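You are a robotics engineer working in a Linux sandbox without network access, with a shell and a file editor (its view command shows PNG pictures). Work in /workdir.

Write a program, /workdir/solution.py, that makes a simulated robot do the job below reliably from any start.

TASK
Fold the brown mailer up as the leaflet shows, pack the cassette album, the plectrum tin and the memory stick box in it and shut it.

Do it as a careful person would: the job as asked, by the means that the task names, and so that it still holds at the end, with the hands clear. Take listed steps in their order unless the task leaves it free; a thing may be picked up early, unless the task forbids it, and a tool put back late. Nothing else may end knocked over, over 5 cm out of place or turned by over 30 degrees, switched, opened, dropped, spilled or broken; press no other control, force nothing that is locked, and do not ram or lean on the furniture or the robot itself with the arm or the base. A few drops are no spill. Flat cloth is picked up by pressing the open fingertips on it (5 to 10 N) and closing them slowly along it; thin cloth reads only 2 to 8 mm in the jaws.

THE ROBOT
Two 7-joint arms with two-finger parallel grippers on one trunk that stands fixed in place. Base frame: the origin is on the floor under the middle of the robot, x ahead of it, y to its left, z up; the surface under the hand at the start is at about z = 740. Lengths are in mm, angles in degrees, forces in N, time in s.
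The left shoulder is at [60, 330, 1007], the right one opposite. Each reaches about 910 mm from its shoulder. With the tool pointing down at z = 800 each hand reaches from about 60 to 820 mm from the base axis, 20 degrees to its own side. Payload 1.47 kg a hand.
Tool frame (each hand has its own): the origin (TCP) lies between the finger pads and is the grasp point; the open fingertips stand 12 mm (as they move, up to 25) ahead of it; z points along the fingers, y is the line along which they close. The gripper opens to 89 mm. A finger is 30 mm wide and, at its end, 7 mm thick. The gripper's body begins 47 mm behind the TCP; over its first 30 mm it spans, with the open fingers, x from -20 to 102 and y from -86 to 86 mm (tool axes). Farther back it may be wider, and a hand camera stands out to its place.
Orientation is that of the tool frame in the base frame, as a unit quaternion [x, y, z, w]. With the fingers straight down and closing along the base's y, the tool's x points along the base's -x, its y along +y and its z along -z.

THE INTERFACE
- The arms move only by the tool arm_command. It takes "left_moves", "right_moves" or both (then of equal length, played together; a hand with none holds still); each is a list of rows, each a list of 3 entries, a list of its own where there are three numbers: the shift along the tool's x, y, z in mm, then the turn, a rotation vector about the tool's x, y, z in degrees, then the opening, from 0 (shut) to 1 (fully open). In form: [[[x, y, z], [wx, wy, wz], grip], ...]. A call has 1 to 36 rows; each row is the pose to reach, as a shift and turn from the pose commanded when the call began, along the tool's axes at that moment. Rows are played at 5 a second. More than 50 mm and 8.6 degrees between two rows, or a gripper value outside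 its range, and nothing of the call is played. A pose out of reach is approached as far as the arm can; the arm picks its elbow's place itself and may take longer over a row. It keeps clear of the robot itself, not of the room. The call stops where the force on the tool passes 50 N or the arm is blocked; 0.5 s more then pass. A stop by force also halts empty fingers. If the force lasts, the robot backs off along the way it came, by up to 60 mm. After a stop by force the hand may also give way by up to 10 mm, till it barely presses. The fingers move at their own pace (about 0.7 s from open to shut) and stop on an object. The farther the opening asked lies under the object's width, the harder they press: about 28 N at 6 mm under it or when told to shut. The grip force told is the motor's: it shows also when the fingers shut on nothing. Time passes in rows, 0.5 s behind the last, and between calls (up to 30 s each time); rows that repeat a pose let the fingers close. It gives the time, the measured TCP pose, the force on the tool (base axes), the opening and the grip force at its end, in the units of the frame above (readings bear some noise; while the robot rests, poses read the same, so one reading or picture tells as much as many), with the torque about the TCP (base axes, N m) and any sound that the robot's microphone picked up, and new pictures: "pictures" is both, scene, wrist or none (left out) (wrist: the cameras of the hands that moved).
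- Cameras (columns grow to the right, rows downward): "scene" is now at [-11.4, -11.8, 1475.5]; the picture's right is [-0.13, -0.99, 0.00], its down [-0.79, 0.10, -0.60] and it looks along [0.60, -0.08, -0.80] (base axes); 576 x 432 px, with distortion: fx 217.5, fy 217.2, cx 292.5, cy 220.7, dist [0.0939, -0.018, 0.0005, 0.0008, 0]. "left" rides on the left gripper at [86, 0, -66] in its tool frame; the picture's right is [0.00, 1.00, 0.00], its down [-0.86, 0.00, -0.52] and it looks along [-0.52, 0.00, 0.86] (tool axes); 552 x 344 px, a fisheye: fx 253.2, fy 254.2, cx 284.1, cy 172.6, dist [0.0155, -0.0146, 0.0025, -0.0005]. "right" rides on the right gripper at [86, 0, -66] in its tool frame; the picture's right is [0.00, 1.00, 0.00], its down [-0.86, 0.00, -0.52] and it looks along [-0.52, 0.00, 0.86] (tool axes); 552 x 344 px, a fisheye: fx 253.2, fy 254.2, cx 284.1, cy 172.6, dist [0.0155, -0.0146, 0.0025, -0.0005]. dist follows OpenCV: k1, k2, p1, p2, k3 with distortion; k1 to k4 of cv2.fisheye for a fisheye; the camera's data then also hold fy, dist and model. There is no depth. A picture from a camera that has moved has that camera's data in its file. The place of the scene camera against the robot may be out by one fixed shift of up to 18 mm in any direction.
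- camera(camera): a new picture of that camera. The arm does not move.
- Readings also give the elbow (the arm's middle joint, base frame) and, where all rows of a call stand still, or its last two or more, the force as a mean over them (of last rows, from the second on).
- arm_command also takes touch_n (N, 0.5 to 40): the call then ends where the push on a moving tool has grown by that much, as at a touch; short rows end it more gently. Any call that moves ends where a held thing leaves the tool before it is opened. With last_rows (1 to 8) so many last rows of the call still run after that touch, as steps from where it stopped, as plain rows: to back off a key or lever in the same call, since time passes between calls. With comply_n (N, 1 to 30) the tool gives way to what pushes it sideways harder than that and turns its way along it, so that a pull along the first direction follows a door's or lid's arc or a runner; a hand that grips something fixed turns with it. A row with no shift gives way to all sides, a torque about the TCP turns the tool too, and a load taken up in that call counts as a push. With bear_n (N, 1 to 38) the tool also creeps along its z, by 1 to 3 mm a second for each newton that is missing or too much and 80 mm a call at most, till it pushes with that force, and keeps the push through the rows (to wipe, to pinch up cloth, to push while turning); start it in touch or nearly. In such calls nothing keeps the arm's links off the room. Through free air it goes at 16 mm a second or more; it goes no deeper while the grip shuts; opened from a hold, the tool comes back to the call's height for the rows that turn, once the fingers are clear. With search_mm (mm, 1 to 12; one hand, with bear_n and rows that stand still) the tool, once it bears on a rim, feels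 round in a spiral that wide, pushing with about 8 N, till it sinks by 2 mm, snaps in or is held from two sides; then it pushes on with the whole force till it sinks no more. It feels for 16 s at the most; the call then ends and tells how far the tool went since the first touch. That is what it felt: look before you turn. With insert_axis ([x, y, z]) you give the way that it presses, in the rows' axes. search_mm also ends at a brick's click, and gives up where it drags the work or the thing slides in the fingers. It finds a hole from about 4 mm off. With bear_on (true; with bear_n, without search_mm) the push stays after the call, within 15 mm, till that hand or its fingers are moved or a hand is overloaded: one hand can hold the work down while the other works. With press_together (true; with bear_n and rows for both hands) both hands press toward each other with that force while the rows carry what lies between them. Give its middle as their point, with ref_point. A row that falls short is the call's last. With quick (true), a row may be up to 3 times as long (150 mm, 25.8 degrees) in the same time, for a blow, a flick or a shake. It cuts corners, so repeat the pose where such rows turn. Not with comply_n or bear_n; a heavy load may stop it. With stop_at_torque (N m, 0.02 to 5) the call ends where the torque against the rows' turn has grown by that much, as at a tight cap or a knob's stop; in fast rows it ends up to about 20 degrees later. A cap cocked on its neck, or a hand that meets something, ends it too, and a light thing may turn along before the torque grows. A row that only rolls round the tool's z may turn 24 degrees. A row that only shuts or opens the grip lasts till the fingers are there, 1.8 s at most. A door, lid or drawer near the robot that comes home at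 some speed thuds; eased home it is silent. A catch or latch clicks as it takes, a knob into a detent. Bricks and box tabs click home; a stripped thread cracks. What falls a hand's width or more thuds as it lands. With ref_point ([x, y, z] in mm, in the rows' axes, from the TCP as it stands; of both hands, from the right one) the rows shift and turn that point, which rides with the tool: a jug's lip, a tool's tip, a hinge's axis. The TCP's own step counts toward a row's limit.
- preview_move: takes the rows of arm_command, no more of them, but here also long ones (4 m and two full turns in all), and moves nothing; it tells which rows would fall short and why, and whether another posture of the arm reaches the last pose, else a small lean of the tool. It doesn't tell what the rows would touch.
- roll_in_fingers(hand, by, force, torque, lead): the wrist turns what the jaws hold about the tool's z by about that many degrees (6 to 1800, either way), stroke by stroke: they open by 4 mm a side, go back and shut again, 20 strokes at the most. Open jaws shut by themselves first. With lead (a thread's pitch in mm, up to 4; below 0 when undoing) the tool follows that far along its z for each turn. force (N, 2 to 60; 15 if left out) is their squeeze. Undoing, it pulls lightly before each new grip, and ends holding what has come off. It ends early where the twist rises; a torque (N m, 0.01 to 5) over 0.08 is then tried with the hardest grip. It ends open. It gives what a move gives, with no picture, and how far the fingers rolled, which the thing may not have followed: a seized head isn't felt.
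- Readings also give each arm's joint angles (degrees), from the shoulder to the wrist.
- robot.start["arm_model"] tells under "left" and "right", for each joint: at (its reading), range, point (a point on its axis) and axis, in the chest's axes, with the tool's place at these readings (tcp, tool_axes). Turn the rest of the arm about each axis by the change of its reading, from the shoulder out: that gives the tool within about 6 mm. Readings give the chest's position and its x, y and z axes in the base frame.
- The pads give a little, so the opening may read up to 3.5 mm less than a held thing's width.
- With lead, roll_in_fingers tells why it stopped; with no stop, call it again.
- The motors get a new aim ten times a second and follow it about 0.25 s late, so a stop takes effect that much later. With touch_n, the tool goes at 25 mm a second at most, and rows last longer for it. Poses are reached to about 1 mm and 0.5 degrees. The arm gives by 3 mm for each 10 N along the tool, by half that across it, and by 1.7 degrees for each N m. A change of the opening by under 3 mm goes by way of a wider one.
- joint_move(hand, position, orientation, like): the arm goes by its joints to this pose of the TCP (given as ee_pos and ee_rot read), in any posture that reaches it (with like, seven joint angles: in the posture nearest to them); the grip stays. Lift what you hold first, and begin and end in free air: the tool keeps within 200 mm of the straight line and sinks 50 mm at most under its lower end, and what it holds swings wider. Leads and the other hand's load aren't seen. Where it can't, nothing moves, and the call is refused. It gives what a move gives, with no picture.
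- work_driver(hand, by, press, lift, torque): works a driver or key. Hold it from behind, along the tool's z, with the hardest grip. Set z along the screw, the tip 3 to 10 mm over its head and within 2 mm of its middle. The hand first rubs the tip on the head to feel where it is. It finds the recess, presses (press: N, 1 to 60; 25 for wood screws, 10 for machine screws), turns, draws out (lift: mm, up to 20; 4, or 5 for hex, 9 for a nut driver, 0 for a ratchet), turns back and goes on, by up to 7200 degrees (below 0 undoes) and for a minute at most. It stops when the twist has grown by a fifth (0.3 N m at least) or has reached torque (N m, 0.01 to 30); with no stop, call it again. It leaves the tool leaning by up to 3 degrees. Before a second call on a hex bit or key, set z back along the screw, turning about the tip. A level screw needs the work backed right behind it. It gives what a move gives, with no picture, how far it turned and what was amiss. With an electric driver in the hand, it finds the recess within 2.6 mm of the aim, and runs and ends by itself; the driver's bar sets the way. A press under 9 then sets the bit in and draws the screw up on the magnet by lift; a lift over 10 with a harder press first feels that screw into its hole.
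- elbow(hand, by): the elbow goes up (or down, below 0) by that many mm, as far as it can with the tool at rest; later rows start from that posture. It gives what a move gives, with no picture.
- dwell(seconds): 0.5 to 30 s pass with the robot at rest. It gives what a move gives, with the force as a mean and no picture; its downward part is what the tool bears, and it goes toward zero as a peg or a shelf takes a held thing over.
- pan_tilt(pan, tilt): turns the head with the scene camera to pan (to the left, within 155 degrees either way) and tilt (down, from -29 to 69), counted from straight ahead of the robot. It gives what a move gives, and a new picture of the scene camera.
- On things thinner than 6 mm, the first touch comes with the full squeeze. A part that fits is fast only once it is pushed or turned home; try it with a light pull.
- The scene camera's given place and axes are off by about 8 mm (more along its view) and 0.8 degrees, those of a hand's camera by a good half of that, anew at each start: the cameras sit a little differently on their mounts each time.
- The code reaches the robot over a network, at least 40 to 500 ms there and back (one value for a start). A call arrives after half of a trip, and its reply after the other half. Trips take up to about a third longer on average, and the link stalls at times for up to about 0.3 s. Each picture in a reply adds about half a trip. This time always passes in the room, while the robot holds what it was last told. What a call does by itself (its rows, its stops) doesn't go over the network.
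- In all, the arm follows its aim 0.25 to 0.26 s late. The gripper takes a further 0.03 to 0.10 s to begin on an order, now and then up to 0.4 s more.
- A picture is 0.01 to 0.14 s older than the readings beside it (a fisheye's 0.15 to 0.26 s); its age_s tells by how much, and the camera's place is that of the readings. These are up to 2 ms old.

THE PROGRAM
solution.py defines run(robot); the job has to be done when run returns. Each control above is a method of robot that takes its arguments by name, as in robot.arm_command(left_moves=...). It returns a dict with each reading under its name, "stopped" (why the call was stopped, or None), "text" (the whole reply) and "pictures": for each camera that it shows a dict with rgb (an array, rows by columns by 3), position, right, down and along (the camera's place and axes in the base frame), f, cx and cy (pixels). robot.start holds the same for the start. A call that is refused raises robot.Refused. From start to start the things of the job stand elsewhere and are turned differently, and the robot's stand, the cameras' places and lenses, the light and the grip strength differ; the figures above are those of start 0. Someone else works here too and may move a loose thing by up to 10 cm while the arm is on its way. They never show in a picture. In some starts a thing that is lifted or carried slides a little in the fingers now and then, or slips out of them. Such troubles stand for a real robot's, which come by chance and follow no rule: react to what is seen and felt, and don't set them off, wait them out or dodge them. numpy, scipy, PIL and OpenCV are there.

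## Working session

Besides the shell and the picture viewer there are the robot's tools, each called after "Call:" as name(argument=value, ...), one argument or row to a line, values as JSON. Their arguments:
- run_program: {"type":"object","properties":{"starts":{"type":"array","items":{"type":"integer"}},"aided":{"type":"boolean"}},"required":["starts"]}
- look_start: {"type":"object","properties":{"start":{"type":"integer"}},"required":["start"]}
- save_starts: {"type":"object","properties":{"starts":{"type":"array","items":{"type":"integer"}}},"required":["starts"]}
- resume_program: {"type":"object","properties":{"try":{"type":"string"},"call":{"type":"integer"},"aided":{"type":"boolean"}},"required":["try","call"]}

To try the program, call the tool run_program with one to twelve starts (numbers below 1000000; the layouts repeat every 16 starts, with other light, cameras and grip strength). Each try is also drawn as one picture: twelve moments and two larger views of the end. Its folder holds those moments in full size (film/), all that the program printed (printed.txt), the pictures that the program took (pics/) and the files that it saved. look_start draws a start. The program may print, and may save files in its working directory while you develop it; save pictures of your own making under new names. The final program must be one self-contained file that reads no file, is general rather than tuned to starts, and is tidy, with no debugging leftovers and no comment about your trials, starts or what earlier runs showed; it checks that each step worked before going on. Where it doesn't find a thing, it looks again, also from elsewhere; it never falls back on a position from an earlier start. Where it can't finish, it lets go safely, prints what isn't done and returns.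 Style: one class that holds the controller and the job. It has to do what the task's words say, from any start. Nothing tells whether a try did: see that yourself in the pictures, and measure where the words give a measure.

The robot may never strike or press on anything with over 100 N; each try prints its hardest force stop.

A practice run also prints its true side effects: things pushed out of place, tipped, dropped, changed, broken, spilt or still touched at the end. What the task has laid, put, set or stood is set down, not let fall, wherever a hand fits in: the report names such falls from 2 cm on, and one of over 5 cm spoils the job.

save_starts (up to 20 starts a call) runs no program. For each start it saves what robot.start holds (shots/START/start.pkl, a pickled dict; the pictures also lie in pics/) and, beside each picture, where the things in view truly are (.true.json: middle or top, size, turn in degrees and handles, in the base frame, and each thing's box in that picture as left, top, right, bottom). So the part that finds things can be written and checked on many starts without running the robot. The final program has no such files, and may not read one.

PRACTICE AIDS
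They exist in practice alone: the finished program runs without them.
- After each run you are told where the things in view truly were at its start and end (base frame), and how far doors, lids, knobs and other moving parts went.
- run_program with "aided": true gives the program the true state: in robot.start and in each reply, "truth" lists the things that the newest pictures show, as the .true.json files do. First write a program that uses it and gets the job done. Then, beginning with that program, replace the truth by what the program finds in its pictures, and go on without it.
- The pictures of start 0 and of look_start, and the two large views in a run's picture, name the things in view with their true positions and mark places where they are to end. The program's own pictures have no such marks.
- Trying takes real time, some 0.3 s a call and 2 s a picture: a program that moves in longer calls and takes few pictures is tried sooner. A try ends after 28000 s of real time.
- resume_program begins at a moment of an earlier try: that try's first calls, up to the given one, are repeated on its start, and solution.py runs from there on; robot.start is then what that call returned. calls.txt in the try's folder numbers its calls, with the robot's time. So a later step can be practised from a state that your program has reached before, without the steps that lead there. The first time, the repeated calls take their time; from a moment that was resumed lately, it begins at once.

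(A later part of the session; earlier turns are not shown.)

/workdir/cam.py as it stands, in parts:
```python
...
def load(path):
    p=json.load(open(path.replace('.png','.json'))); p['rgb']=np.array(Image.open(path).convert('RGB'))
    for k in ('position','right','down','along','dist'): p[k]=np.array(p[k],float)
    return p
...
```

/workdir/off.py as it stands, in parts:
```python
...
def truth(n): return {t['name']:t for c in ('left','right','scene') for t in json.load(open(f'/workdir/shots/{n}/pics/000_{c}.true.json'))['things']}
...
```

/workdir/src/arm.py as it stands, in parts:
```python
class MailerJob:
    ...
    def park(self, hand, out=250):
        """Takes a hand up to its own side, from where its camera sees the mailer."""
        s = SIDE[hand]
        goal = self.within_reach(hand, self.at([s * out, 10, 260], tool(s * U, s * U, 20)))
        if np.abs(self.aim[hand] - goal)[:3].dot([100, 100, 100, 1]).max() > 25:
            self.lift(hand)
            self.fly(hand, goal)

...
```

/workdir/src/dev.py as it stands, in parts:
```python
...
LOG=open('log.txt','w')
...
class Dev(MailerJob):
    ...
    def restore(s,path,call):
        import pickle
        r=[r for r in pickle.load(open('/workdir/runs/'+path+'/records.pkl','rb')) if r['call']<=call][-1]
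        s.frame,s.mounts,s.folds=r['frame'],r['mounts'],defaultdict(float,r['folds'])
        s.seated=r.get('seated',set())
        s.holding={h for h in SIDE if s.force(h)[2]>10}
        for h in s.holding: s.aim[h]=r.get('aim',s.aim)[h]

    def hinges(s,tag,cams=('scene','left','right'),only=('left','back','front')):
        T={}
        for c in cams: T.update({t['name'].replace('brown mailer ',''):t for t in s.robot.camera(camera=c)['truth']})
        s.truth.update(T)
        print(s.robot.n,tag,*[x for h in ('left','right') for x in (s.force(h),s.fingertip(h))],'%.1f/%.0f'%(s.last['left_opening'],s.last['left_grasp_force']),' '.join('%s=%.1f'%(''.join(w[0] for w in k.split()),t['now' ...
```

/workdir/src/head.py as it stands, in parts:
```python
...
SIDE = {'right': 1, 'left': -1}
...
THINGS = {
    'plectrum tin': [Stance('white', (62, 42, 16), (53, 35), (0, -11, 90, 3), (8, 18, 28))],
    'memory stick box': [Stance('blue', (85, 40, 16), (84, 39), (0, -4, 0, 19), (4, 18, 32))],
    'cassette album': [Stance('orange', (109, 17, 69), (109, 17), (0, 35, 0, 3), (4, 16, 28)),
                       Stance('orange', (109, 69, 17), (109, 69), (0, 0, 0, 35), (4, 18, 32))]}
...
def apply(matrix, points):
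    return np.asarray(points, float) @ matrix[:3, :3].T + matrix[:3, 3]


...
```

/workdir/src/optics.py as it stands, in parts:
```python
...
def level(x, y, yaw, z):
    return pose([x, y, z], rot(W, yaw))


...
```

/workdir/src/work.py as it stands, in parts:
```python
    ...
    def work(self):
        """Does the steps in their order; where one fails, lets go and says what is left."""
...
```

```bash
cd /workdir; cat src/arm.py
```

```text
class MailerJob:
    """The controller of both arms, the seeing and the steps of the job."""

    def __init__(self, robot):
        self.robot = robot
        self.last = robot.start
        self.model = robot.start['arm_model']
        self.chest = pose(robot.start['chest position'], np.array(robot.start['chest axes']).T)
        self.aim = {hand: self.measured(hand) for hand in SIDE}
        self.grip = {hand: OPEN for hand in SIDE}
        self.frame = level(380, 0, -90, 740)     # the mailer's frame in the base frame
        self.mounts = {camera: np.zeros(6) for camera in MOUNT_ERROR}
        self.folds = defaultdict(float)                  # fold angles as last seen
        self.clear = 210.0               # fingertip height for travel
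        self.holding = set()             # the hands that press on the mailer
        self.carried = None              # the hand that holds a thing, and the thing's width
        self.tried = Counter()           # how often each kind of grasp has been tried
        self.seated = set()              # the sides whose tabs have clicked home
        self.clicks = 0                  # clicks heard so far

    # ------------------------------------------------------------ kinematics

    def shoulder(self, hand):
        return apply(self.chest, self.model[hand]['point'][0])

    def homeward(self, hand, point):
        """The level way from a point of the mailer's frame to a hand's shoulder, in the mailer's axes."""
        return (apply(np.linalg.inv(self.frame), self.shoulder(hand)) - point) * [1, 1, 0]

    def forward(self, hand, joints):
        """The TCP's pose and the joints' places and axes."""
        model, chain, points, axes = self.model[hand], self.chest, [], []
        directions = np.array([unit(axis) for axis in model['axis']])
        turns = Rotation.from_rotvec(directions * np.radians(joints - model['at'])[:, None])
        for point, axis, turn in zip(np.array(model['point']), directions, turns.as_matrix()):
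            points.append(apply(chain, point))
            axes.append(chain[:3, :3] @ axis)
            chain = chain @ pose(point - turn @ point, turn)
        return chain @ pose(model['tcp'], np.array(model['tool_axes']).T), np.array(points), np.array(axes)

    def inverse(self, hand, goal, joints):
        """Joint angles for a pose, elbow up, and by how much they miss it."""
        low, high = np.array(self.model[hand]['range']).T
        joints = np.array(joints, float)
        for count in range(60):
            tcp, points, axes = self.forward(hand, joints)
            error = np.r_[(goal[:3, 3] - tcp[:3, 3]) / 300,
                          Rotation.from_matrix(goal[:3, :3] @ tcp[:3, :3].T).as_rotvec()]
            jacobian = np.vstack([np.cross(axes, tcp[:3, 3] - points).T / 300, axes.T])
            solver = jacobian.T @ np.linalg.inv(jacobian @ jacobian.T + 1e-3 * np.eye(6))
            upright = np.zeros(7)
            upright[2] = -0.15 * np.radians(joints[2]) * (count < 35)
            step = np.degrees(solver @ (error - jacobian @ upright) + upright)
            step *= min(1, 20 / (np.abs(step).max() + 1e-9))
            joints = np.clip(joints + step, low + 4, high - 4)
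            if np.abs(step).max() < 0.02:
                break
        return joints, 300 * np.linalg.norm(error)

    def posture(self, hand, goal):
        """The plainest posture that reaches a pose, and by how much it misses."""
        wrist = goal[:3, 3] - 240 * goal[:3, 2] - self.shoulder(hand)
        heading = -SIDE[hand] * np.degrees(np.arctan2(wrist[1], wrist[0]))
        tried = [self.inverse(hand, goal, [-heading, 0, 0, 90, 0, bend, roll])
                 for bend in (80, 20) for roll in (0, 110, -110)]

        def cost(solution):
            q, miss = solution
            return 50 * miss + abs(q[2]) + 0.5 * abs(q[4]) + 0.2 * abs(q[6]) + max(0, 20 - q[5])
        return min(tried, key=cost)

    # ---------------------------------------------------------------- motion

    def measured(self, hand):
        return pose(self.last[f'{hand}_ee_pos'], Rotation.from_quat(self.last[f'{hand}_ee_rot']).as_matrix())

    def force(self, hand):
        """Force on the tool, in the mailer's axes."""
        return self.frame[:3, :3].T @ self.last.get(f'{hand}_mean force', self.last[f'{hand}_force'])

    def fingertip(self, hand):
        """Where the fingertips are, in the mailer's frame."""
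        reach = ahead(max(0.0, self.last[f'{hand}_opening']))
        return apply(np.linalg.inv(self.frame) @ self.measured(hand), reach * W)

    def at(self, point, axes, opening=0.0):
        """The TCP pose that puts the fingertips at a point of the mailer's frame."""
        return self.frame @ pose(np.asarray(point, float) - ahead(opening) * axes[:, 2], axes)

    def shifted(self, hand, shift):
        goal = self.aim[hand].copy()
        goal[:3, 3] += self.frame[:3, :3] @ shift
        return goal

    def call(self, control, **arguments):
        """Uses a control of the robot; tells whether it was stopped."""
        try:
            self.last = control(**arguments)
        except self.robot.Refused as refusal:
            raise Mishap(f'a move was refused: {refusal}') from None
        self.clicks += sum(line.count('click') for line in self.last['text'].splitlines() if line.startswith('heard'))
        if self.last['stopped']:
            self.aim = {hand: self.measured(hand) for hand in SIDE}
        return bool(self.last['stopped'])

    def move_both(self, paths, step=30, turn=7, rest=0, openings=None, may_stop=False, **options):
        """Takes each hand along straight lines through its list of poses.

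        An opening is one value for a hand's whole path or one for each pose.
        """
        rows = {hand: [] for hand in paths}
        start = {hand: self.aim[hand] for hand in paths}
        grips = {hand: np.broadcast_to((openings or {}).get(hand, self.grip[hand]), len(paths[hand]))
                 for hand in paths}
        for index, goals in enumerate(zip(*paths.values())):
            changes = {hand: (goal[:3, 3] - start[hand][:3, 3],
                              Rotation.from_matrix(start[hand][:3, :3].T @ goal[:3, :3]).as_rotvec())
                       for hand, goal in zip(paths, goals)}
            count = max(max(np.linalg.norm(shift) / step, np.degrees(np.linalg.norm(twist)) / turn, 1)
                        for shift, twist in changes.values())
            for hand, (shift, twist) in changes.items():
                for part in np.linspace(0, 1, int(np.ceil(count)) + 1)[1:]:
                    turned = start[hand][:3, :3] @ Rotation.from_rotvec(part * twist).as_matrix()
                    rows[hand].append((pose(start[hand][:3, 3] + part * shift, turned), grips[hand][index]))
                start[hand] = rows[hand][-1][0]
        for listed in rows.values():
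            listed += listed[-1:] * rest
        for first in range(0, max(map(len, rows.values())), 36):
            moves = {}
            for hand, listed in rows.items():
                steps = [(np.linalg.inv(self.aim[hand]) @ goal, grip) for goal, grip in listed[first:first + 36]]
                moves[f'{hand}_moves'] = [
                    [each[:3, 3].tolist(), Rotation.from_matrix(each[:3, :3]).as_rotvec(degrees=True).tolist(),
                     float(grip / OPEN)] for each, grip in steps]
                self.aim[hand], self.grip[hand] = listed[first:first + 36][-1]
            if self.call(self.robot.arm_command, **moves, **options):
                if may_stop or 'touch_n' in options or 'held thing left' in self.last['stopped']:
                    return True
                raise Mishap(f"an arm was stopped: {self.last['stopped']}")
        return False

    def move(self, hand, poses, opening=None, **options):
        """Moves one hand; tells whether a touch or a slip ended the move."""
        return self.move_both({hand: poses}, openings=None if opening is None else {hand: opening}, **options)

    def set_jaws(self, hand, opening):
        if opening != self.grip[hand]:
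            self.move(hand, [self.aim[hand]], opening, rest=2)

    def wait(self, seconds):
        self.call(self.robot.dwell, seconds=seconds)

    def lift(self, hand):
        rise = self.clear - self.fingertip(hand)[2]
        if rise > 10:
            self.move(hand, [self.shifted(hand, min(rise, 20) * W), self.shifted(hand, rise * W)], step=40)

    def fly(self, hand, goal):
        """Goes through free air to a pose, in the plainest posture."""
        joints, miss = self.posture(hand, goal)
        if miss > 3:
            raise Mishap(f'a place is out of the reach of the {hand} arm')
        if self.call(self.robot.joint_move, hand=hand, position=goal[:3, 3].tolist(), like=joints.tolist(),
                     orientation=Rotation.from_matrix(goal[:3, :3]).as_quat().tolist()):
            raise Mishap(f"an arm was stopped: {self.last['stopped']}")
        self.aim[hand] = goal

    def within_reach(self, hand, goal, span=660):
        """A pose in free air, drawn toward the shoulder as far as the arm's length asks."""
        wrist = goal[:3, 3] - 240 * goal[:3, 2] - self.shoulder(hand)
        excess = np.hypot(*wrist[:2]) - np.sqrt(span ** 2 - wrist[2] ** 2)
        return pose(goal[:3, 3] - max(0, excess) * unit(wrist * [1, 1, 0]), goal[:3, :3])

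    def approach(self, hand, point, axes, opening=0.0):
        """Up, across and down to a fingertip point."""
        self.lift(hand)
        self.fly(hand, self.within_reach(hand, self.at([*point[:2], max(self.clear, point[2] + 50)], axes, opening), 685))
        if point[2] < self.clear - 70:
            self.move(hand, [self.at(point + 60 * W, axes, opening)], opening, rest=1)
        else:
            self.set_jaws(hand, opening)
        self.move(hand, [self.at(point, axes, opening)], step=12)
        if np.linalg.norm(self.fingertip(hand) - point) > 8:
            self.aim[hand] = self.measured(hand)
            raise Mishap(f'the {hand} hand could not get to its place')

    def park(self, hand, out=250):
        """Takes a hand up to its own side, from where its camera sees the mailer."""
        s = SIDE[hand]
        goal = self.within_reach(hand, self.at([s * out, 10, 260], tool(s * U, s * U, 20)))
        if np.abs(self.aim[hand] - goal)[:3].dot([100, 100, 100, 1]).max() > 25:
            self.lift(hand)
            self.fly(hand, goal)

    def load(self, hand, wanted):
        """Shifts the aim of a hand in touch, step by step, until it bears the wanted force."""
        inward = self.homeward(hand, self.fingertip(hand))
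        softness = min(0.7, 0.6 * (np.linalg.norm(inward) / 500) ** 2)
        inward = unit(inward)
        across = np.cross(W, inward)
        give = softness * (0.5 * np.outer(inward, inward) + 0.7 * np.outer(across, across) + 0.55 * np.outer(W, W)
                           - 0.24 * (np.outer(inward, W) + np.outer(W, inward)))
        for _ in range(6):
            missing = wanted - self.force(hand)
            if np.linalg.norm(missing) < 2.5:
                break
            self.move(hand, [self.shifted(hand, -give @ missing)], step=2.5, rest=3, may_stop=True)

    def hold_down(self, hand, point, axes, brace=(0, 0, 0), opening=0.0):
        """Presses the fingertips on a point of the card and leaves them there."""
        point = np.asarray(point, float) + (15 * abs(axes[2, 0]) + 5 * abs(axes[2, 1])) * W
        if hand in self.holding and np.linalg.norm(self.fingertip(hand) - point) < 12:
            if self.force(hand)[2] < 20:
                self.load(hand, 28 * W + brace)
            return
        if self.holding:
            self.let_go()
            self.look()
        self.park(HAND[-SIDE[hand]])
        self.approach(hand, point + 6 * W, axes, opening)
        if not self.move(hand, [self.shifted(hand, -14 * W)], step=1.5, touch_n=3):
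            raise Mishap('the holding hand met nothing')
        self.holding.add(hand)
        self.load(hand, 28 * W + brace)
        self.look()
        if np.linalg.norm(self.fingertip(hand) - point) > 12:
            raise Mishap('the mailer was not where it had been seen')

    def let_go(self):
        """Eases the push of the holding hand off and lifts it."""
        while self.holding:
            hand = self.holding.pop()
            self.move(hand, [self.measured(hand)], step=4)
            self.lift(hand)

    def withdraw(self):
        """Takes both hands off the work after a mishap; a held thing is set down where it is."""
        if self.carried:
            hand = self.carried[0]
            self.move(hand, [self.shifted(hand, -self.fingertip(hand)[2] * W)], step=4, touch_n=3)
            self.carried = None
        for hand in sorted(SIDE, key=self.holding.__contains__):
            self.move(hand, [self.measured(hand)], step=4)
            if self.last[f'{hand}_opening'] > 1.5:
                self.set_jaws(hand, np.clip(self.last[f'{hand}_opening'] + 30, 40, OPEN))
            self.lift(hand)
        self.holding.clear()

    def achieve(self, what, step, ranges, done, tries=3, needed=True):
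        """Does a step and looks at the creases that it moves, until it has worked."""
        for _ in range(tries):
            if done():
                return
            try:
                step()
            except Mishap as mishap:
                print(f'{what}: {mishap}')
                self.withdraw()
            self.look(ranges)
        if needed and not done():
            raise Mishap(f'{what} did not work')
```

```bash
cd /workdir; cat src/see.py src/things.py; cat x14.py; cat mk.sh
```

```text
    # ---------------------------------------------------------------- seeing

    def view(self, camera):
        """A new picture, with the camera's place corrected as far as it is known."""
        return self.prepared(camera, self.robot.camera(camera=camera)['pictures'][camera])

    def prepared(self, camera, picture):
        rgb = picture['rgb'].astype(np.float32)
        told = pose(picture['position'], np.column_stack([picture[axis] for axis in ('right', 'down', 'along')]))
        return self.corrected({**picture, 'camera': camera, 'rgb': rgb, 'told': told,
                               'brown': brownness(rgb), 'light': np.log(rgb[..., 0] + 15)}, self.mounts[camera])

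    @staticmethod
    def corrected(view, mount):
        turn = Rotation.from_rotvec(mount[3:], degrees=True).as_matrix()
        return {**view, 'place': view['told'] @ pose(mount[:3], turn)}

    def from_above(self, view, image):
        """One of a picture's images as a map of the table's plane."""
        return sample(view[image], project(view, np.dstack([MAP, np.full(MAP.shape[:2], self.frame[2, 3])])))

    def search(self, view, turns):
        """Finds the mailer's place roughly, trying it turned by these angles; tells how well it fits."""
        brown = np.nan_to_num(np.clip(self.from_above(view, 'brown') * 2 - 0.5, 0, 1))
        eye, best = view['place'][:3, 3], (-1, None)
        reach = int(480 / CELL)
        brown = cv2.copyMakeBorder(brown, *[reach] * 4, cv2.BORDER_CONSTANT)
        for turn in turns:
            frame = self.frame @ pose(0 * W, rot(W, turn))
            shape = np.zeros((2 * reach + 1,) * 2, np.uint8)
            for place, outline in panels(self.folds).values():
                corners = apply(frame @ place, np.c_[outline, [MID] * len(outline)])
                shadow = eye + (corners - eye) * ((frame[2, 3] - eye[2]) / (corners[:, 2:] - eye[2]))
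                cv2.fillPoly(shape, [np.int32(np.round((shadow - frame[:3, 3])[:, 1::-1] / CELL + reach))], 1)
            around = cv2.dilate(shape, np.ones((9, 9))) - shape
            scores = cv2.matchTemplate(brown, np.float32(shape / shape.sum() - around / around.sum()), cv2.TM_CCORR)
            if scores.max() > best[0]:
                frame[:2, 3] = MAP[np.unravel_index(scores.argmax(), scores.shape)]
                best = scores.max(), frame
        self.frame = best[1]
        return best[0]

    def edges(self, view, folds, names=None):
        """Points of the card's edges that a camera should see, against the room or against other card."""
        found = panels(folds)
        placed = [(self.frame @ place, outline) for place, outline in found.values()]
        eye, parts = view['place'][:3, 3], []
        for index, (name, (place, outline)) in enumerate(zip(found, placed)):
            if names is None or name in names:
                flat, out = rim(outline, 6, 2)
                points = apply(place, np.c_[flat, [MID] * len(flat)])
                out = out @ place[:3, :2].T
                across = np.cross(np.cross(out, place[:3, 2]), points - eye)
                across *= np.sign((across * out).sum(1, keepdims=True)) / np.linalg.norm(across, axis=1, keepdims=True)
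                face = MID + MID * np.sign(across @ place[:3, 2])
                parts.append((np.full(len(flat), index), np.c_[flat, face], apply(place, np.c_[flat, face]), across))
        owner, flat, points, across = map(np.concatenate, zip(*parts))
        pixel = np.linalg.norm(points - eye, axis=1, keepdims=True) / view['f'] * across
        inside, outside, beyond = (first_hit(placed, eye, points + step * pixel) for step in (-2.5, 1, 3))
        normals = np.array([place[:3, 2] for place, _ in placed])
        free = (outside < 0) & (beyond < 0)
        upon = (outside >= 0) & (outside == beyond) & (np.abs((normals[owner] * normals[outside]).sum(1)) < 0.85)
        keep = (inside == owner) & (free | upon)
        pixels = project(view, points[keep])
        normal = project(view, (points + pixel)[keep]) - pixels
        return {'owner': owner[keep], 'flat': flat[keep], 'free': free[keep], 'pixels': pixels,
                'normal': normal / np.linalg.norm(normal, axis=1, keepdims=True)}

    @staticmethod
    def contrast(view, edges, reach):
        """How like each edge the picture looks, at steps of half a pixel across it."""
        steps = np.arange(-reach - 1.5, reach + 1.6, 0.5)
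        line = edges['pixels'][:, None] + steps[:, None] * edges['normal'][:, None]
        along = edges['normal'][:, None, ::-1] * [1, -1]
        brown, light = (sum(sample(view[image], line + side * along) for side in (-1, 0, 1)) / 3
                        for image in ('brown', 'light'))
        against_room = (brown[:, 1:-5] - brown[:, 5:-1]) * (brown[:, :-6] > 0.45)
        against_card = np.abs(light[:, 1:-5] - light[:, 5:-1]) * (np.minimum(brown[:, :-6], brown[:, 6:]) > 0.5)
        against_room, against_card = np.nan_to_num([against_room, against_card])
        return np.where((edges['free'] & (against_room.max(1) > 0.2))[:, None], against_room, against_card)

    def matches(self, view, reach):
        """The edges that are found within some pixels of their places, moved to where they are found."""
        edges = self.edges(view, self.folds)
        if not len(edges['owner']):
            return {**edges, 'weight': np.zeros(0), 'miss': np.zeros(0)}
        contrast = self.contrast(view, edges, reach)
        steps = np.arange(-reach, reach + 0.1, 0.5)
        peak = (contrast * np.exp(-(steps / reach) ** 2)).argmax(1)
        near = np.abs(steps - steps[peak, None]) <= 1
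        strength = contrast[np.arange(len(peak)), peak]
        share = np.maximum(contrast - 0.6 * strength[:, None], 0) * near + 1e-9
        miss = share @ steps / share.sum(1)
        weight = np.clip(strength / 0.15 - 0.7, 0, 1) * np.where(edges['free'], 1, 0.5) * (np.abs(steps[peak]) < reach)
        return {**edges, 'pixels': edges['pixels'] + miss[:, None] * edges['normal'], 'weight': weight, 'miss': miss}

    def fit(self, views, names=(), cameras=(), reaches=(5, 3, 2)):
        """Refines the mailer's place, the named folds and the named cameras' mounts on the pictures' edges."""
        expected = np.r_[self.frame[:2, 3], heading(self.frame), [self.folds.get(name, 0) for name in names],
                         np.zeros(6 * len(cameras))]
        spread = np.r_[50, 50, 20, [8] * len(names), np.ravel([MOUNT_ERROR[camera] for camera in cameras])]
        values = np.r_[expected[:3 + len(names)], np.ravel([self.mounts[camera] for camera in cameras])]

        def adopt(values):
            self.frame = level(*values[:3], self.frame[2, 3])
            self.folds.update(zip(names, values[3:]))
            self.mounts.update(zip(cameras, values[3 + len(names):].reshape(-1, 6)))
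            return [self.corrected(view, self.mounts[view['camera']]) for view in views]

        def misses(values):
            seen, result = adopt(values), []
            places = self.frame @ np.array([place for place, _ in panels(self.folds).values()])
            for view, edges in zip(seen, found):
                own = places[edges['owner']]
                points = np.einsum('nij,nj->ni', own[:, :3, :3], edges['flat']) + own[:, :3, 3]
                result.append(((project(view, points) - edges['pixels']) * edges['normal']).sum(1) * edges['weight'])
            return np.r_[np.concatenate(result), (values - expected) / spread]

        for reach in reaches:
            found = [self.matches(view, reach) for view in adopt(values)]
            values = least_squares(misses, values, loss='cauchy', f_scale=reach / 4, x_scale='jac', max_nfev=8).x
        return [self.matches(view, 2) for view in adopt(values)]

    def agreement(self, views, folds):
        """How many of the edges that these folds would show are in the pictures, less those that are not."""
        worths = []
        for view in views:
            edges = self.edges(view, folds)
            if len(edges['owner']):
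                found = (self.contrast(view, edges, 2) * np.exp(-(np.arange(-2, 2.1, 0.5) / 2.5) ** 2)).max(1)
                worth = np.where(edges['free'], np.clip(found / 0.3, 0, 1) - 0.5, np.clip(found / 0.15, 0, 1) - 0.3)
                a, b = cKDTree(edges['pixels']).query_pairs(2.5, output_type='ndarray').T
                twins = ((edges['owner'][a] != edges['owner'][b])
                         & (np.abs((edges['normal'][a] * edges['normal'][b]).sum(1)) > 0.9))
                worth[np.union1d(a[twins], b[twins])] /= 2
                worths.append(worth[sample(view['light'], edges['pixels'][None])[0] > DARK])
        return np.concatenate(worths + [np.zeros(1)])

    def look(self, ranges=()):
        """Sees where the mailer is, and at which angle within its range each named crease stands."""
        ranges = dict(ranges)
        free = [hand for hand in SIDE if hand not in self.holding and hand not in (self.carried or ())]
        for hand in free:
            self.park(hand)
        views = [self.view(camera) for camera in ['scene', *free]]
        best = self.interpret(views, ranges)
        if best[0] < 0.15:
            self.search(views[0], range(-32, 33, 4))
            best = max(best, self.interpret(views, ranges), key=lambda found: found[0])
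        quality, self.frame, self.folds = best
        self.note('look', quality, ranges)
        if quality < 0:
            raise Mishap('the mailer does not look as it should')

    def interpret(self, views, ranges):
        """Fits the mailer's place and folds to pictures; gives how well, the place and the folds."""
        self.fit(views, reaches=(9, 5, 3))
        for name, (low, high) in ranges.items():
            self.folds[name] = max(np.arange(low, high + 1, 3.5),
                                   key=lambda angle: self.agreement(views, {**self.folds, name: angle}).sum())
        self.fit(views, list(ranges))
        return self.agreement(views, self.folds).mean(), self.frame.copy(), self.folds.copy()

    # ---------------------------------------------------- finding the things

    @staticmethod
    def coloured(view, colour, points, ground):
        """Which of a grid of points show a colour, judged against those of them that show the ground."""
        rgb = sample(view['rgb'], project(view, points)) + 8
        red, green, blue = np.moveaxis(np.log(rgb / np.nanmedian(np.r_[rgb[ground], [[100] * 3]], axis=0)), -1, 0)
        return {'orange': (rgb[..., 0] > 2.4 * rgb[..., 2]) & (red - blue > 0.3) & (red > -0.4)
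                & (rgb[..., 0] * rgb[..., 2] < 1.6 * rgb[..., 1] ** 2),
                'blue': (blue - red > 0.25) & (rgb[..., 2] > 1.1 * rgb[..., 0]),
                'white': (blue > 0.2) & (red - blue < 0.45) & (rgb[..., 2] < 1.08 * rgb[..., 0])}[colour]

    def outline(self, view, stance, guess, reach, swing):
        """Fits a thing's edges near a guessed place; gives how well, and the place."""
        out = np.array([[1, 0, 0], [0, 1, 0], [-1, 0, 0], [0, -1, 0]])
        half, height = np.array([*stance.face, 0]) / 2, stance.size[2]
        sides = (out[:, None] + np.linspace(-0.85, 0.85, 9)[:, None] * np.roll(out, 1, 0)[:, None]) * half
        pixel = np.linalg.norm(view['place'][:3, 3] - guess[:3, 3]) / view['f']
        best, step = np.array([*guess[:2, 3], heading(guess)]), np.array([4.0, 4.0, 6.0])
        counts = np.ceil([reach, reach, swing] / step).astype(int)

        def across(w, near, far):
            """The change of colour across each of the four sides, for each place tried."""
            ends = []
            for offset in (near, far):
                points = (sides + offset * gap * out[:, None] + w * W).reshape(-1, 3)
                ends.append(sample(shade, project(view, middles[:, None] + points @ turns.transpose(0, 2, 1))))
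            change = np.nan_to_num(np.abs(ends[0] - ends[1]).max(-1))
            return np.tanh(change / 0.5).reshape(len(tried), 4, -1).mean(-1)

        for _ in range(4):
            gap = max(1.2 * pixel, 0.7 * step[0])
            shade = np.log(cv2.GaussianBlur(view['rgb'], (0, 0), 0.4 * gap / pixel) + 15)
            tried = best + step * (np.indices(2 * counts + 1).reshape(3, -1).T - counts)
            turns = Rotation.from_euler('z', tried[:, 2:], degrees=True).as_matrix()
            middles = np.c_[tried[:, :2], [guess[2, 3]] * len(tried)]
            facing = np.einsum('pij,pi,sj->ps', turns, view['place'][:3, 3] - middles, out) > np.abs(out) @ half
            edge = across(height, -1, 1) + facing * (0.5 * across(0, -1, 1) - 0.2)
            edge -= 0.5 * np.where(facing, across(0, 1.5, 3), across(height, 1.5, 3))
            scores = np.sqrt(np.maximum(edge, 0)).mean(-1) ** 2
            best, step, counts = tried[scores.argmax()], step / 2.5, np.array([3, 3, 3])
        place = level(*best, guess[2, 3])
        grid = np.moveaxis(np.mgrid[-80:80:2, -60:60:2, height:height + 1][..., 0], 0, -1)
        beyond = (np.abs(grid) - half)[..., :2].max(-1)
        covered = self.coloured(view, stance.colour, apply(place, grid), (beyond > 12) & (beyond < 26))[beyond < 0].mean()
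        self.note('outline', view['camera'], stance, scores.max(), covered, place)
        return scores.max() * min(1, covered / 0.3), place

    def spot(self, view, name):
        """The likeliest stances and places of a thing on the table, by patches of its colour."""
        stances, bare = THINGS[name], self.bare_table(view)[0]
        plane = np.dstack([MAP, np.full(MAP.shape[:2], self.frame[2, 3] + 16)])
        coloured = np.uint8(binary_opening(self.coloured(view, stances[0].colour, plane, bare), np.ones((2, 2))))
        _, labels, stats, _ = cv2.connectedComponentsWithStats(
            cv2.morphologyEx(coloured, cv2.MORPH_CLOSE, np.ones((3, 3))))
        found = []
        for label in 1 + np.flatnonzero(stats[1:, cv2.CC_STAT_AREA] > 20):
            middle, sides, turn = cv2.minAreaRect(np.float32(MAP[labels == label]))
            away = cv2.distanceTransform(np.uint8(labels != label), cv2.DIST_L2, 5) * CELL
            alone = bare[(away > 20) & (away < 36)].mean()
            if alone > 0.2 and 0.6 < max(sides) / stances[0].face[0] < 1.7:
                guess = level(*middle, turn + 90 * (sides[1] > sides[0]), self.frame[2, 3])
                fits = [(*self.outline(view, stance, guess, 32, 42), stance) for stance in stances]
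                quality, place, stance = max(fits, key=lambda fit: fit[0])
                found.append((quality * alone, stance, place))
        return [each[1:] for each in sorted(found, key=lambda each: -each[0])[:2]]

SAID=[]
def print(*a,loud=False):
    builtins.print(*a,file=LOG,flush=True)
    if isinstance(a[0],str) and a[0][0].isalpha(): builtins.print(*a)
def run(robot):
    j=Dev(robot); j.quiet=j.quiet+('height','slid','grasp','pry','top')
    j.work()
#!/bin/sh
cat src/head.py src/optics.py src/arm.py src/see.py src/place.py src/job.py src/things.py src/pack.py src/lid.py src/work.py src/dev.py "$@" > solution.py; python3 -m py_compile solution.py
```

```bash
cd /workdir; ls runs | tail -8; ls runs/089_start24 runs/089_start24/pics | head -30; cut -c1-200 runs/089_start24/log.txt | tail -70
```

```text
086_start18
086_start19
086_start20
086_start24
086_start28
087_start19
088_start19
089_start24
runs/089_start24:
calls.txt
film
film.png
log.txt
pics
printed.txt
records.pkl
solution.py

runs/089_start24/pics:
361_left.json
361_left.png
365_scene.json
365_scene.png
366_right.json
366_right.png
367_left.json
367_left.png
376_scene.json
376_scene.png
377_right.json
377_right.png
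391_scene.json
391_scene.png
392_right.json
392_right.png
396_scene.json
396_scene.png
397_right.json
46 LOOK t=800 q=0.34 [502.8 -39.7 -93.5] err [ 0.8  2.3 -0.5]  
58 LOOK t=826 q=0.35 [502.4 -39.6 -93.7] err [-0.6  2.4 -0.7]  lr=23
64 LOOK t=833 q=0.43 [502.5 -40.2 -93.7] err [ 0.5  1.8 -0.7]  
75 LOOK t=850 q=0.41 [502.3 -39.6 -93.6] err [ 0.3  2.4 -0.6]  
81 d [ 1.8 -1.2  6.1] [-1.4 -0.4 25.5] 11.5 12.1
87 load [ 0.3 -0.1 22.8] [-82.6 -10.4  19.4] 9.3 [-1.3  0.1 25.4]
90 load [ 0.2 -0.1 29.8] [-82.7 -10.8  18.3] 9.3 [-1.2  0.3 25.4]
  ! 101 heard: click, click
103 load [-1.2 -1.7 24.1] [-84.1 -11.1  17.2] 9.7 [3.9 1.8 2.5]
114 LOOK t=929 q=0.40 [499.5 -39.7 -93.7] err [-1.5  1.3  0.3]  lo=91(90) b=89 f=86
124 LOOK t=946 q=0.41 [500.  -38.3 -93.6] err [-1.   2.7  0.4] tilt 1 
135 LOOK t=970 q=0.41 [499.7 -38.8 -93.8] err [-1.3  1.2  0.2]  rr=21
141 d [ 0.9 -4.5 13.7] [-0.3  0.3 25. ] 20.1 21.1
  ! 144 heard: click, click
148 load [-0.1  1.7 22.3] [ 85.8 -13.5  16.2] 9.6 [-0.6  0.8 24.9]
154 LOOK t=1015 q=0.42 [497.6 -38.2 -93.8] err [-2.4  1.8  0.2]  ro=90 b=87(91) f=87(84)
160 LOOK t=1022 q=0.41 [497.8 -39.1 -94.8] err [-3.2  0.9 -0.8]  l=-87
163   seen scene white 16 69/60 [218.  262.4   0. ] ('err', [-4.8, 6.8, -0.3, -1.2], 0)
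167   seen right white 16 65/57 [223.  266.3   0. ] ('err', [-1.4, 1.6, -0.3, -0.5], 0)
169   seen right white 16 56/48 [223.1 269.5   0. ] ('err', [1.8, 1.2, -0.3, -0.0], 0)
172 picked 42.1 27.5 [ 0.  -0.   0.3]
173 carried 42.1 [ 1.1  0.5 -0.4]
175 LOOK t=1048 q=0.40 [497.9 -39.1 -95.7] err [-3.1  0.9 -1.7]  
178 down 0.6 [-0.1  0.4  0.5] 42.1
184 packed plectrum tin 1356
188   seen scene blue 16 78/86 [301.1 148.2   0. ] ('err', [-4.3, 3.6, -0.3, 0.2], 0)
192   seen right blue 16 67/71 [303.6 153.7   0. ] ('err', [0.9, 0.6, -0.3, -0.7], 0)
194   seen right blue 16 72/69 [303.2 153.9   0. ] ('err', [1.2, 1.0, -0.3, -0.7], 0)
197 picked 39.0 26.9 [-0.1 -0.2  0.2]
198 carried 39.0 [ 0.4 -0.4  0.2]
200 LOOK t=1096 q=0.40 [497.7 -39.1 -95.5] err [-3.3  0.9 -1.5]  
203 down 0.4 [ 0.  -0.1  1.3] 39.0
209 packed memory stick box 1964
213   seen scene orange 69 72/78 [-228.4  251.5    0. ] ('err', [-1.0, -2.9, 0.2, -2.8], 0)
213   seen scene orange 17 60/62 [-232.6  272.4    0. ] ('err', [20.2, -0.8, -25.8, -20.8], 0)
217   seen left orange 69 80/38 [-232.2  252.8    0. ] ('err', [0.6, 0.7, 0.2, -0.4], 0)
217   seen left orange 17 19/15 [-213.9  245.2    0. ] ('err', [-8.7, -16.8, -25.8, 1.1], 0)
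219   seen left orange 69 70/74 [-231.7  252.6    0. ] ('err', [0.3, 0.3, 0.2, -0.4], 0)
219   seen left orange 17 20/23 [-252.2  264.2    0. ] ('err', [13.9, 19.6, -25.8, -0.7], 0)
222 picked 16.9 22.2 [-0.1  0.1 -0. ]
223 carried 16.9 [ 0.1 -0.2  0.3]
225 LOOK t=1144 q=0.40 [498.4 -39.1 -93.9] err [-2.6  0.9  0.1]  
228 down 12.7 [-0.1  0.6 -1.1] 16.9
229 firmer -0.1 [-0.7 -0.3  2.7] 16.9
236 packed cassette album 1912
236 hand 1 3.0 13.9
242 pinch 3.0 [-0.   0.2 -0.2]
243 raised [-0.3  0.  -0.6]
250 LOOK t=1194 q=0.40 [506.1 -37.4 -95. ] err [-0.9  0.6 -1. ]  b=91(91) l=-66(-86)
256 pinch 2.6 [ 0.2 -0.2 -0.1]
257 raised [ 0.4  0.3 -0.3]
264 LOOK t=1220 q=0.37 [506.9 -35.1 -96.5] err [-1.1  0.9 -0.5]  b=91 l=-41
281 pinch 3.3 [0.2 0.4 0. ]
282 peak [-2.3  1.1  2. ] [-3.4 -0.  25.8]
283 returned [2.6 1.4 3.1] [-3.5  0.1 25.3]
289 LOOK t=1272 q=0.37 [507.1 -35.5 -96.9] err [ 0.1  1.5 -0.9]  l=-37(-34) fp=66(60)
295 led [ 0.1 -1.7  0.8] [ 24.7 -14.6  95.3]
296 down [ 0.7 -0.9  6.4] [ 25.7 -37.8  70.9]
298 pressed [ 0.6 -1.1  8.5] [ 25.8 -37.5  70.7]
307 LOOK t=1326 q=0.49 [507.3 -37.4 -97.2] err [ 0.3  1.6 -0.2]  l=83(84) fp=108(94)
323 led [ 0.5 -1.   3. ] [ 22.5 -19.2  74.8]
324 down [ 2.6 -1.1 13. ] [ 21.9 -41.4  73.2]
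327 pressed [ 0.7 -0.2 11.6] [ 21.8 -41.6  73.4]
336 LOOK t=1388 q=0.37 [ 496.   -43.9 -102.3] err [-11.   -4.9  -5.3]  l=83(89) fp=67(88)
349 LOOK t=1412 q=0.36 [ 497.4  -44.2 -102.8] err [-9.6 -5.2 -5.8]  
355 led [-0.2 -0.   0. ] [ 25.3 -49.7 115.6]
356 down [ 4.2 -0.6 10.8] [ 24.2 -70.4  73.3]
359 pressed [ 2.5 -0.6 10. ] [ 24.3 -70.   73.4]
368 LOOK t=1466 q=0.40 [ 493.5  -45.4 -101.6] err [-13.5  -6.4  -4.6]  l=83(89) fp=89(88)
Stopped, as shutting the lid did not work. Not done: shut the mailer.
```

```bash
cd /workdir; ls runs/089_start24/pics | grep png | tr '\n' ' '; cat runs/089_start24/printed.txt | tail -20; cat m.py
```

```text
361_left.png 365_scene.png 366_right.png 367_left.png 376_scene.png 377_right.png 391_scene.png 392_right.png 396_scene.png 397_right.png 398_left.png 406_scene.png 407_left.png 418_scene.png 419_left.png 423_scene.png 424_right.png 425_left.png 435_scene.png 436_left.png 474_scene.png 475_right.png 476_left.png 485_scene.png 486_right.png 496_scene.png 497_right.png 515_scene.png 516_right.png 520_scene.png 521_right.png 522_left.png 525_scene.png 529_right.png 531_right.png 536_scene.png 537_left.png 546_right.png 550_scene.png 554_right.png 556_right.png 561_scene.png 562_left.png 571_right.png 575_scene.png 579_left.png 581_left.png 586_scene.png 587_right.png 598_right.png 610_scene.png 611_right.png 612_left.png 624_scene.png 625_right.png 626_left.png 636_scene.png 637_right.png 650_scene.png 651_right.png 667_scene.png 668_right.png 669_left.png 679_scene.png 680_right.png 696_scene.png 697_right.png 698_left.png 710_scene.png 711_right.png 728_scene.png 729_right.png 730_left.png Stopped, as shutting the lid did not work. Not done: shut the mailer.
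import sys,glob,cv2,numpy as np
from PIL import Image
# m.py run cols scale [x0,y0,x1,y1] names...
run,cols,sc=sys.argv[1],int(sys.argv[2]),float(sys.argv[3]); rest=sys.argv[4:]; ims=[]; box=None
for n in rest:
    if ',' in n: box=list(map(int,n.split(','))); continue
    i=np.array(Image.open(glob.glob(f'runs/{run}/pics/{n}*.png')[0]).convert('RGB'))
    if box: i=i[box[1]:box[3],box[0]:box[2]]
    i=cv2.resize(np.uint8(255*(i/255)**0.7),None,fx=sc,fy=sc,interpolation=cv2.INTER_CUBIC); cv2.putText(i,n,(4,18),0,0.6,(255,255,0),2); ims.append(i)
w=max(i.shape[1] for i in ims); h=max(i.shape[0] for i in ims); o=np.zeros((h*-(-len(ims)//cols),w*cols,3),np.uint8)
for k,i in enumerate(ims): o[k//cols*h:k//cols*h+i.shape[0],k%cols*w:k%cols*w+i.shape[1]]=i
Image.fromarray(o).save('v/a.png')
```

```bash
cd /workdir; python3 m.py 089_start24 2 2.2 130,40,440,300 546_right 571_right 598_right 611_right; grep -n "" runs/089_start24/calls.txt | sed -n '484,500p' | cut -c1-200
```

```text
484:484 1042.1 s arm_command
485:485 1043.8 s arm_command
486:486 1048.5 s arm_command
487:487 1048.7 s camera
488:488 1049.0 s camera
489:489 1052.1 s arm_command
490:490 1057.3 s arm_command
491:491 1060.4 s arm_command
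492:492 1061.9 s arm_command
493:493 1063.8 s arm_command
494:494 1065.5 s arm_command
495:495 1068.2 s joint_move
496:496 1070.1 s arm_command
497:497 1070.3 s camera
498:498 1071.7 s arm_command
499:499 1074.0 s joint_move
500:500 1075.3 s joint_move
```

View /workdir/v/a.png

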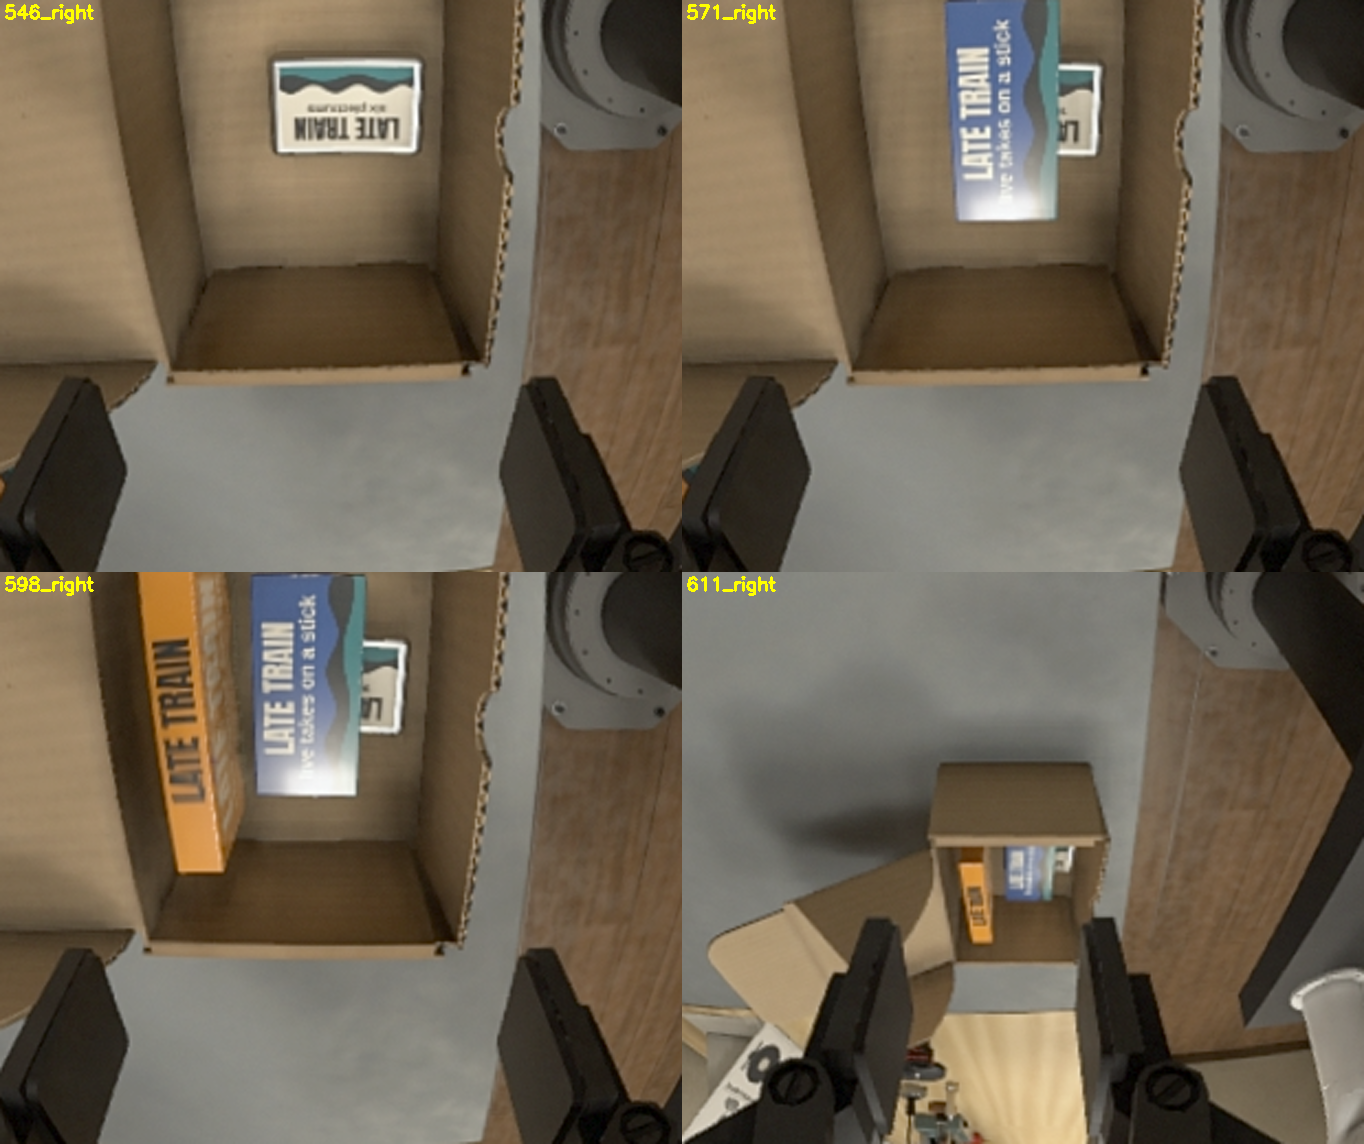

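```bash
cd /workdir; cat >> src/dev.py <<'EOF'

    def inside(s,tag):
        m=s.truth['brown mailer']; F=np.linalg.inv(level(*m['centre'][:2],m['yaw'],740))
        print(s.robot.n,tag,m['centre'][:2],m['yaw'],*[(k[:3],apply(F,s.truth[k]['centre']).round(1).tolist(),round((s.truth[k]['yaw']-m['yaw'])%180),s.truth[k]['tilt']) for k in THINGS if s.truth[k]['centre'][2] and np.abs(apply(F,s.truth[k]['centre'])).max()<90],loud=True)
EOF
cat > x17.py <<'EOF'

def print(*a,loud=False):
    builtins.print(*a,file=LOG,flush=True)
    if loud or isinstance(a[0],str) and a[0][0].isalpha(): builtins.print(*a)
class D2(Dev):
    def packed(s,name):
        r=super().packed(name); s.inside('packed'); return r
    def bend_flap(s,k):
        s.hinges('raised',only=('back','front','lid','tuck')); s.inside('raised'); super().bend_flap(k)
    def shut_lid(s,k):
        s.hinges('bent',only=('back','front','lid','tuck')); s.inside('bent'); super().shut_lid(k)
        for h in SIDE: s.park(h)
        s.hinges('shut',only=('back','front','lid','tuck')); s.inside('shut'); raise SystemExit
    def note(s,*a,look=False):
        super().note(*a,look=look)
        if a[0] in ('led','pressed'): s.hinges(a[0],only=('back','front','lid','tuck'))
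def run(robot):
    j=D2(robot); j.quiet=j.quiet+('height','slid','grasp','pry','top')
    j.restore('089_start24',473); j.base=473
    j.place_blank=j.fold_box=lambda: None
    try: j.work()
    except SystemExit: pass
EOF
./mk.sh x17.py; grep -n "centre\|pivot" -m5 shots/0/pics/*scene.true.json | head -3; python3 - <<'EOF'
import json,glob
t=json.load(open(glob.glob('/workdir/shots/0/pics/*scene.true.json')[0]))
t=t if isinstance(t,list) else t.get('things',t)
print([x['name'] for x in t])
EOF
```

```text
1:{"time_s": 0.0, "things": [{"name": "brown mailer", "centre": [457.0, -91.0, 741.0], "size": [176.0, 113.0, 3.0], "yaw": -57.0, "tilt": 0, "foot_top_z": [740.0, 743.0], "box": [271, 214, 323, 257]}, {"name": "cassette album", "centre": [605.0, 224.0, 774.0], "size": [109.0, 17.0, 69.0], "yaw": 14.0, "tilt": 0, "foot_top_z": [740.0, 809.0], "box": [211, 193, 224, 222]}, {"name": "brown mailer inside", "top": [460.0, -89.0, 743.0], "size": [132.0, 86.0], "yaw": -57.0}, {"name": "plectrum tin", "centre": [697.0, -332.0, 748.0], "size": [62.0, 42.0, 16.0], "yaw": 170.0, "tilt": 0, "foot_top_z": [740.0, 756.0], "box": [336, 179, 346, 191]}, {"name": "memory stick box", "centre": [416.0, -341.0, 748.0], "size": [85.0, 40.0, 16.0], "yaw": 29.0, "tilt": 0, "foot_top_z": [740.0, 756.0], "box": [350, 225, 375, 246]}, {"name": "brown mailer front wall", "centre": [378.0, -142.0, 741.0], "moves": "turns", "axis": [-0.54, 0.84, 0.0], "pivot": [409.0, -122.0, 741.0], "now": -0.0, "shut_open": [90.0, 0.0], "box": [290, 231, 336, 271]}, {"name": "brown mailer left back ear", "centre": [475.0, 52.0, 741.0], "handles": [[461.0, 66.0, 741.0]], "moves": "turns", "axis": [0.84, 0.54, 0.0], "pivot": [490.0, 32.0, 741.0], "now": 0.0, "shut_open": [90.0, 0.0], "box": [253, 225, 271, 243]},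 {"name": "brown mailer right front ear", "centre": [438.0, -234.0, 741.0], "handles": [[452.0, -248.0, 741.0]], "moves": "turns", "axis": [-0.84, -0.54, 0.0], "pivot": [423.0, -214.0, 741.0], "now": -0.0, "shut_open": [90.0, 0.0], "box": [323, 225, 342, 244]}, {"name": "brown mailer left wall top", "centre": [366.0, 49.0, 741.0], "moves": "turns", "axis": [0.84, 0.54, 0.0], "pivot": [368.0, 46.0, 741.0], "now": 0.0, "shut_open": [90.0, 0.0], "box": [254, 248, 273, 269]}, {"name": "brown mailer left lid wing", "centre": [556.0, 98.0, 741.0], "handles": [[549.0, 128.0, 741.0]], "moves": "turns", "axis": [0.84, 0.54, 0.0], "pivot": [570.0, 74.0, 741.0], "now": 0.0, "shut_open": [90.0, 0.0], "box": [239, 208, 262, 225]}, {"name": "brown mailer left outer wall", "centre": [389.0, 15.0, 741.0], "moves": "turns", "axis": [0.84, 0.54, 0.0], "pivot": [409.0, -17.0, 741.0], "now": -0.0, "shut_open": [90.0, 0.0], "box": [255, 237, 289, 269]}, {"name": "brown mailer left inner wall", "centre": [345.0, 83.0, 741.0], "handles": [[329.0, 108.0, 741.0]], "moves": "turns", "axis": [0.84, 0.54, 0.0], "pivot": [365.0, 52.0, 741.0], "now": 0.0, "shut_open": [90.0, 0.0], "box": [238, 249, 271, 282]}, {"name": "brown mailer left front ear", "centre": [319.0, -48.0, 741.0], "handles": [[312.0, -30.0, 741.0]], "moves": "turns", "axis": [0.84, 0.54, 0.0], "pivot": [331.0, -71.0, 741.0], "now": -0.0, "shut_open": [90.0, 0.0], "box": [280, 257, 303, 276]}, {"name": "green-dot piano key", "centre": [419.0, -441.0, 748.0], "size": [22.0, 135.0, 16.0], "yaw": -88.0, "tilt": 0, "foot_top_z": [740.0, 756.0], "box": [377, 219, 398, 248]}, {"name": "brown mailer back wall", "centre": [536.0, -40.0, 741.0], "moves": "turns", "axis": [0.54, -0.84, 0.0], "pivot": [504.0, -61.0, 741.0], "now": -0.0, "shut_open":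 [90.0, 0.0], "box": [261, 204, 304, 236]}, {"name": "brown mailer lid", "centre": [613.0, 10.0, 741.0], "moves": "turns", "axis": [0.54, -0.84, 0.0], "pivot": [567.0, -20.0, 741.0], "now": -0.0, "shut_open": [90.0, 0.0], "box": [248, 191, 291, 223]}]}
['brown mailer', 'cassette album', 'brown mailer inside', 'plectrum tin', 'memory stick box', 'brown mailer front wall', 'brown mailer left back ear', 'brown mailer right front ear', 'brown mailer left wall top', 'brown mailer left lid wing', 'brown mailer left outer wall', 'brown mailer left inner wall', 'brown mailer left front ear', 'green-dot piano key', 'brown mailer back wall', 'brown mailer lid']
```

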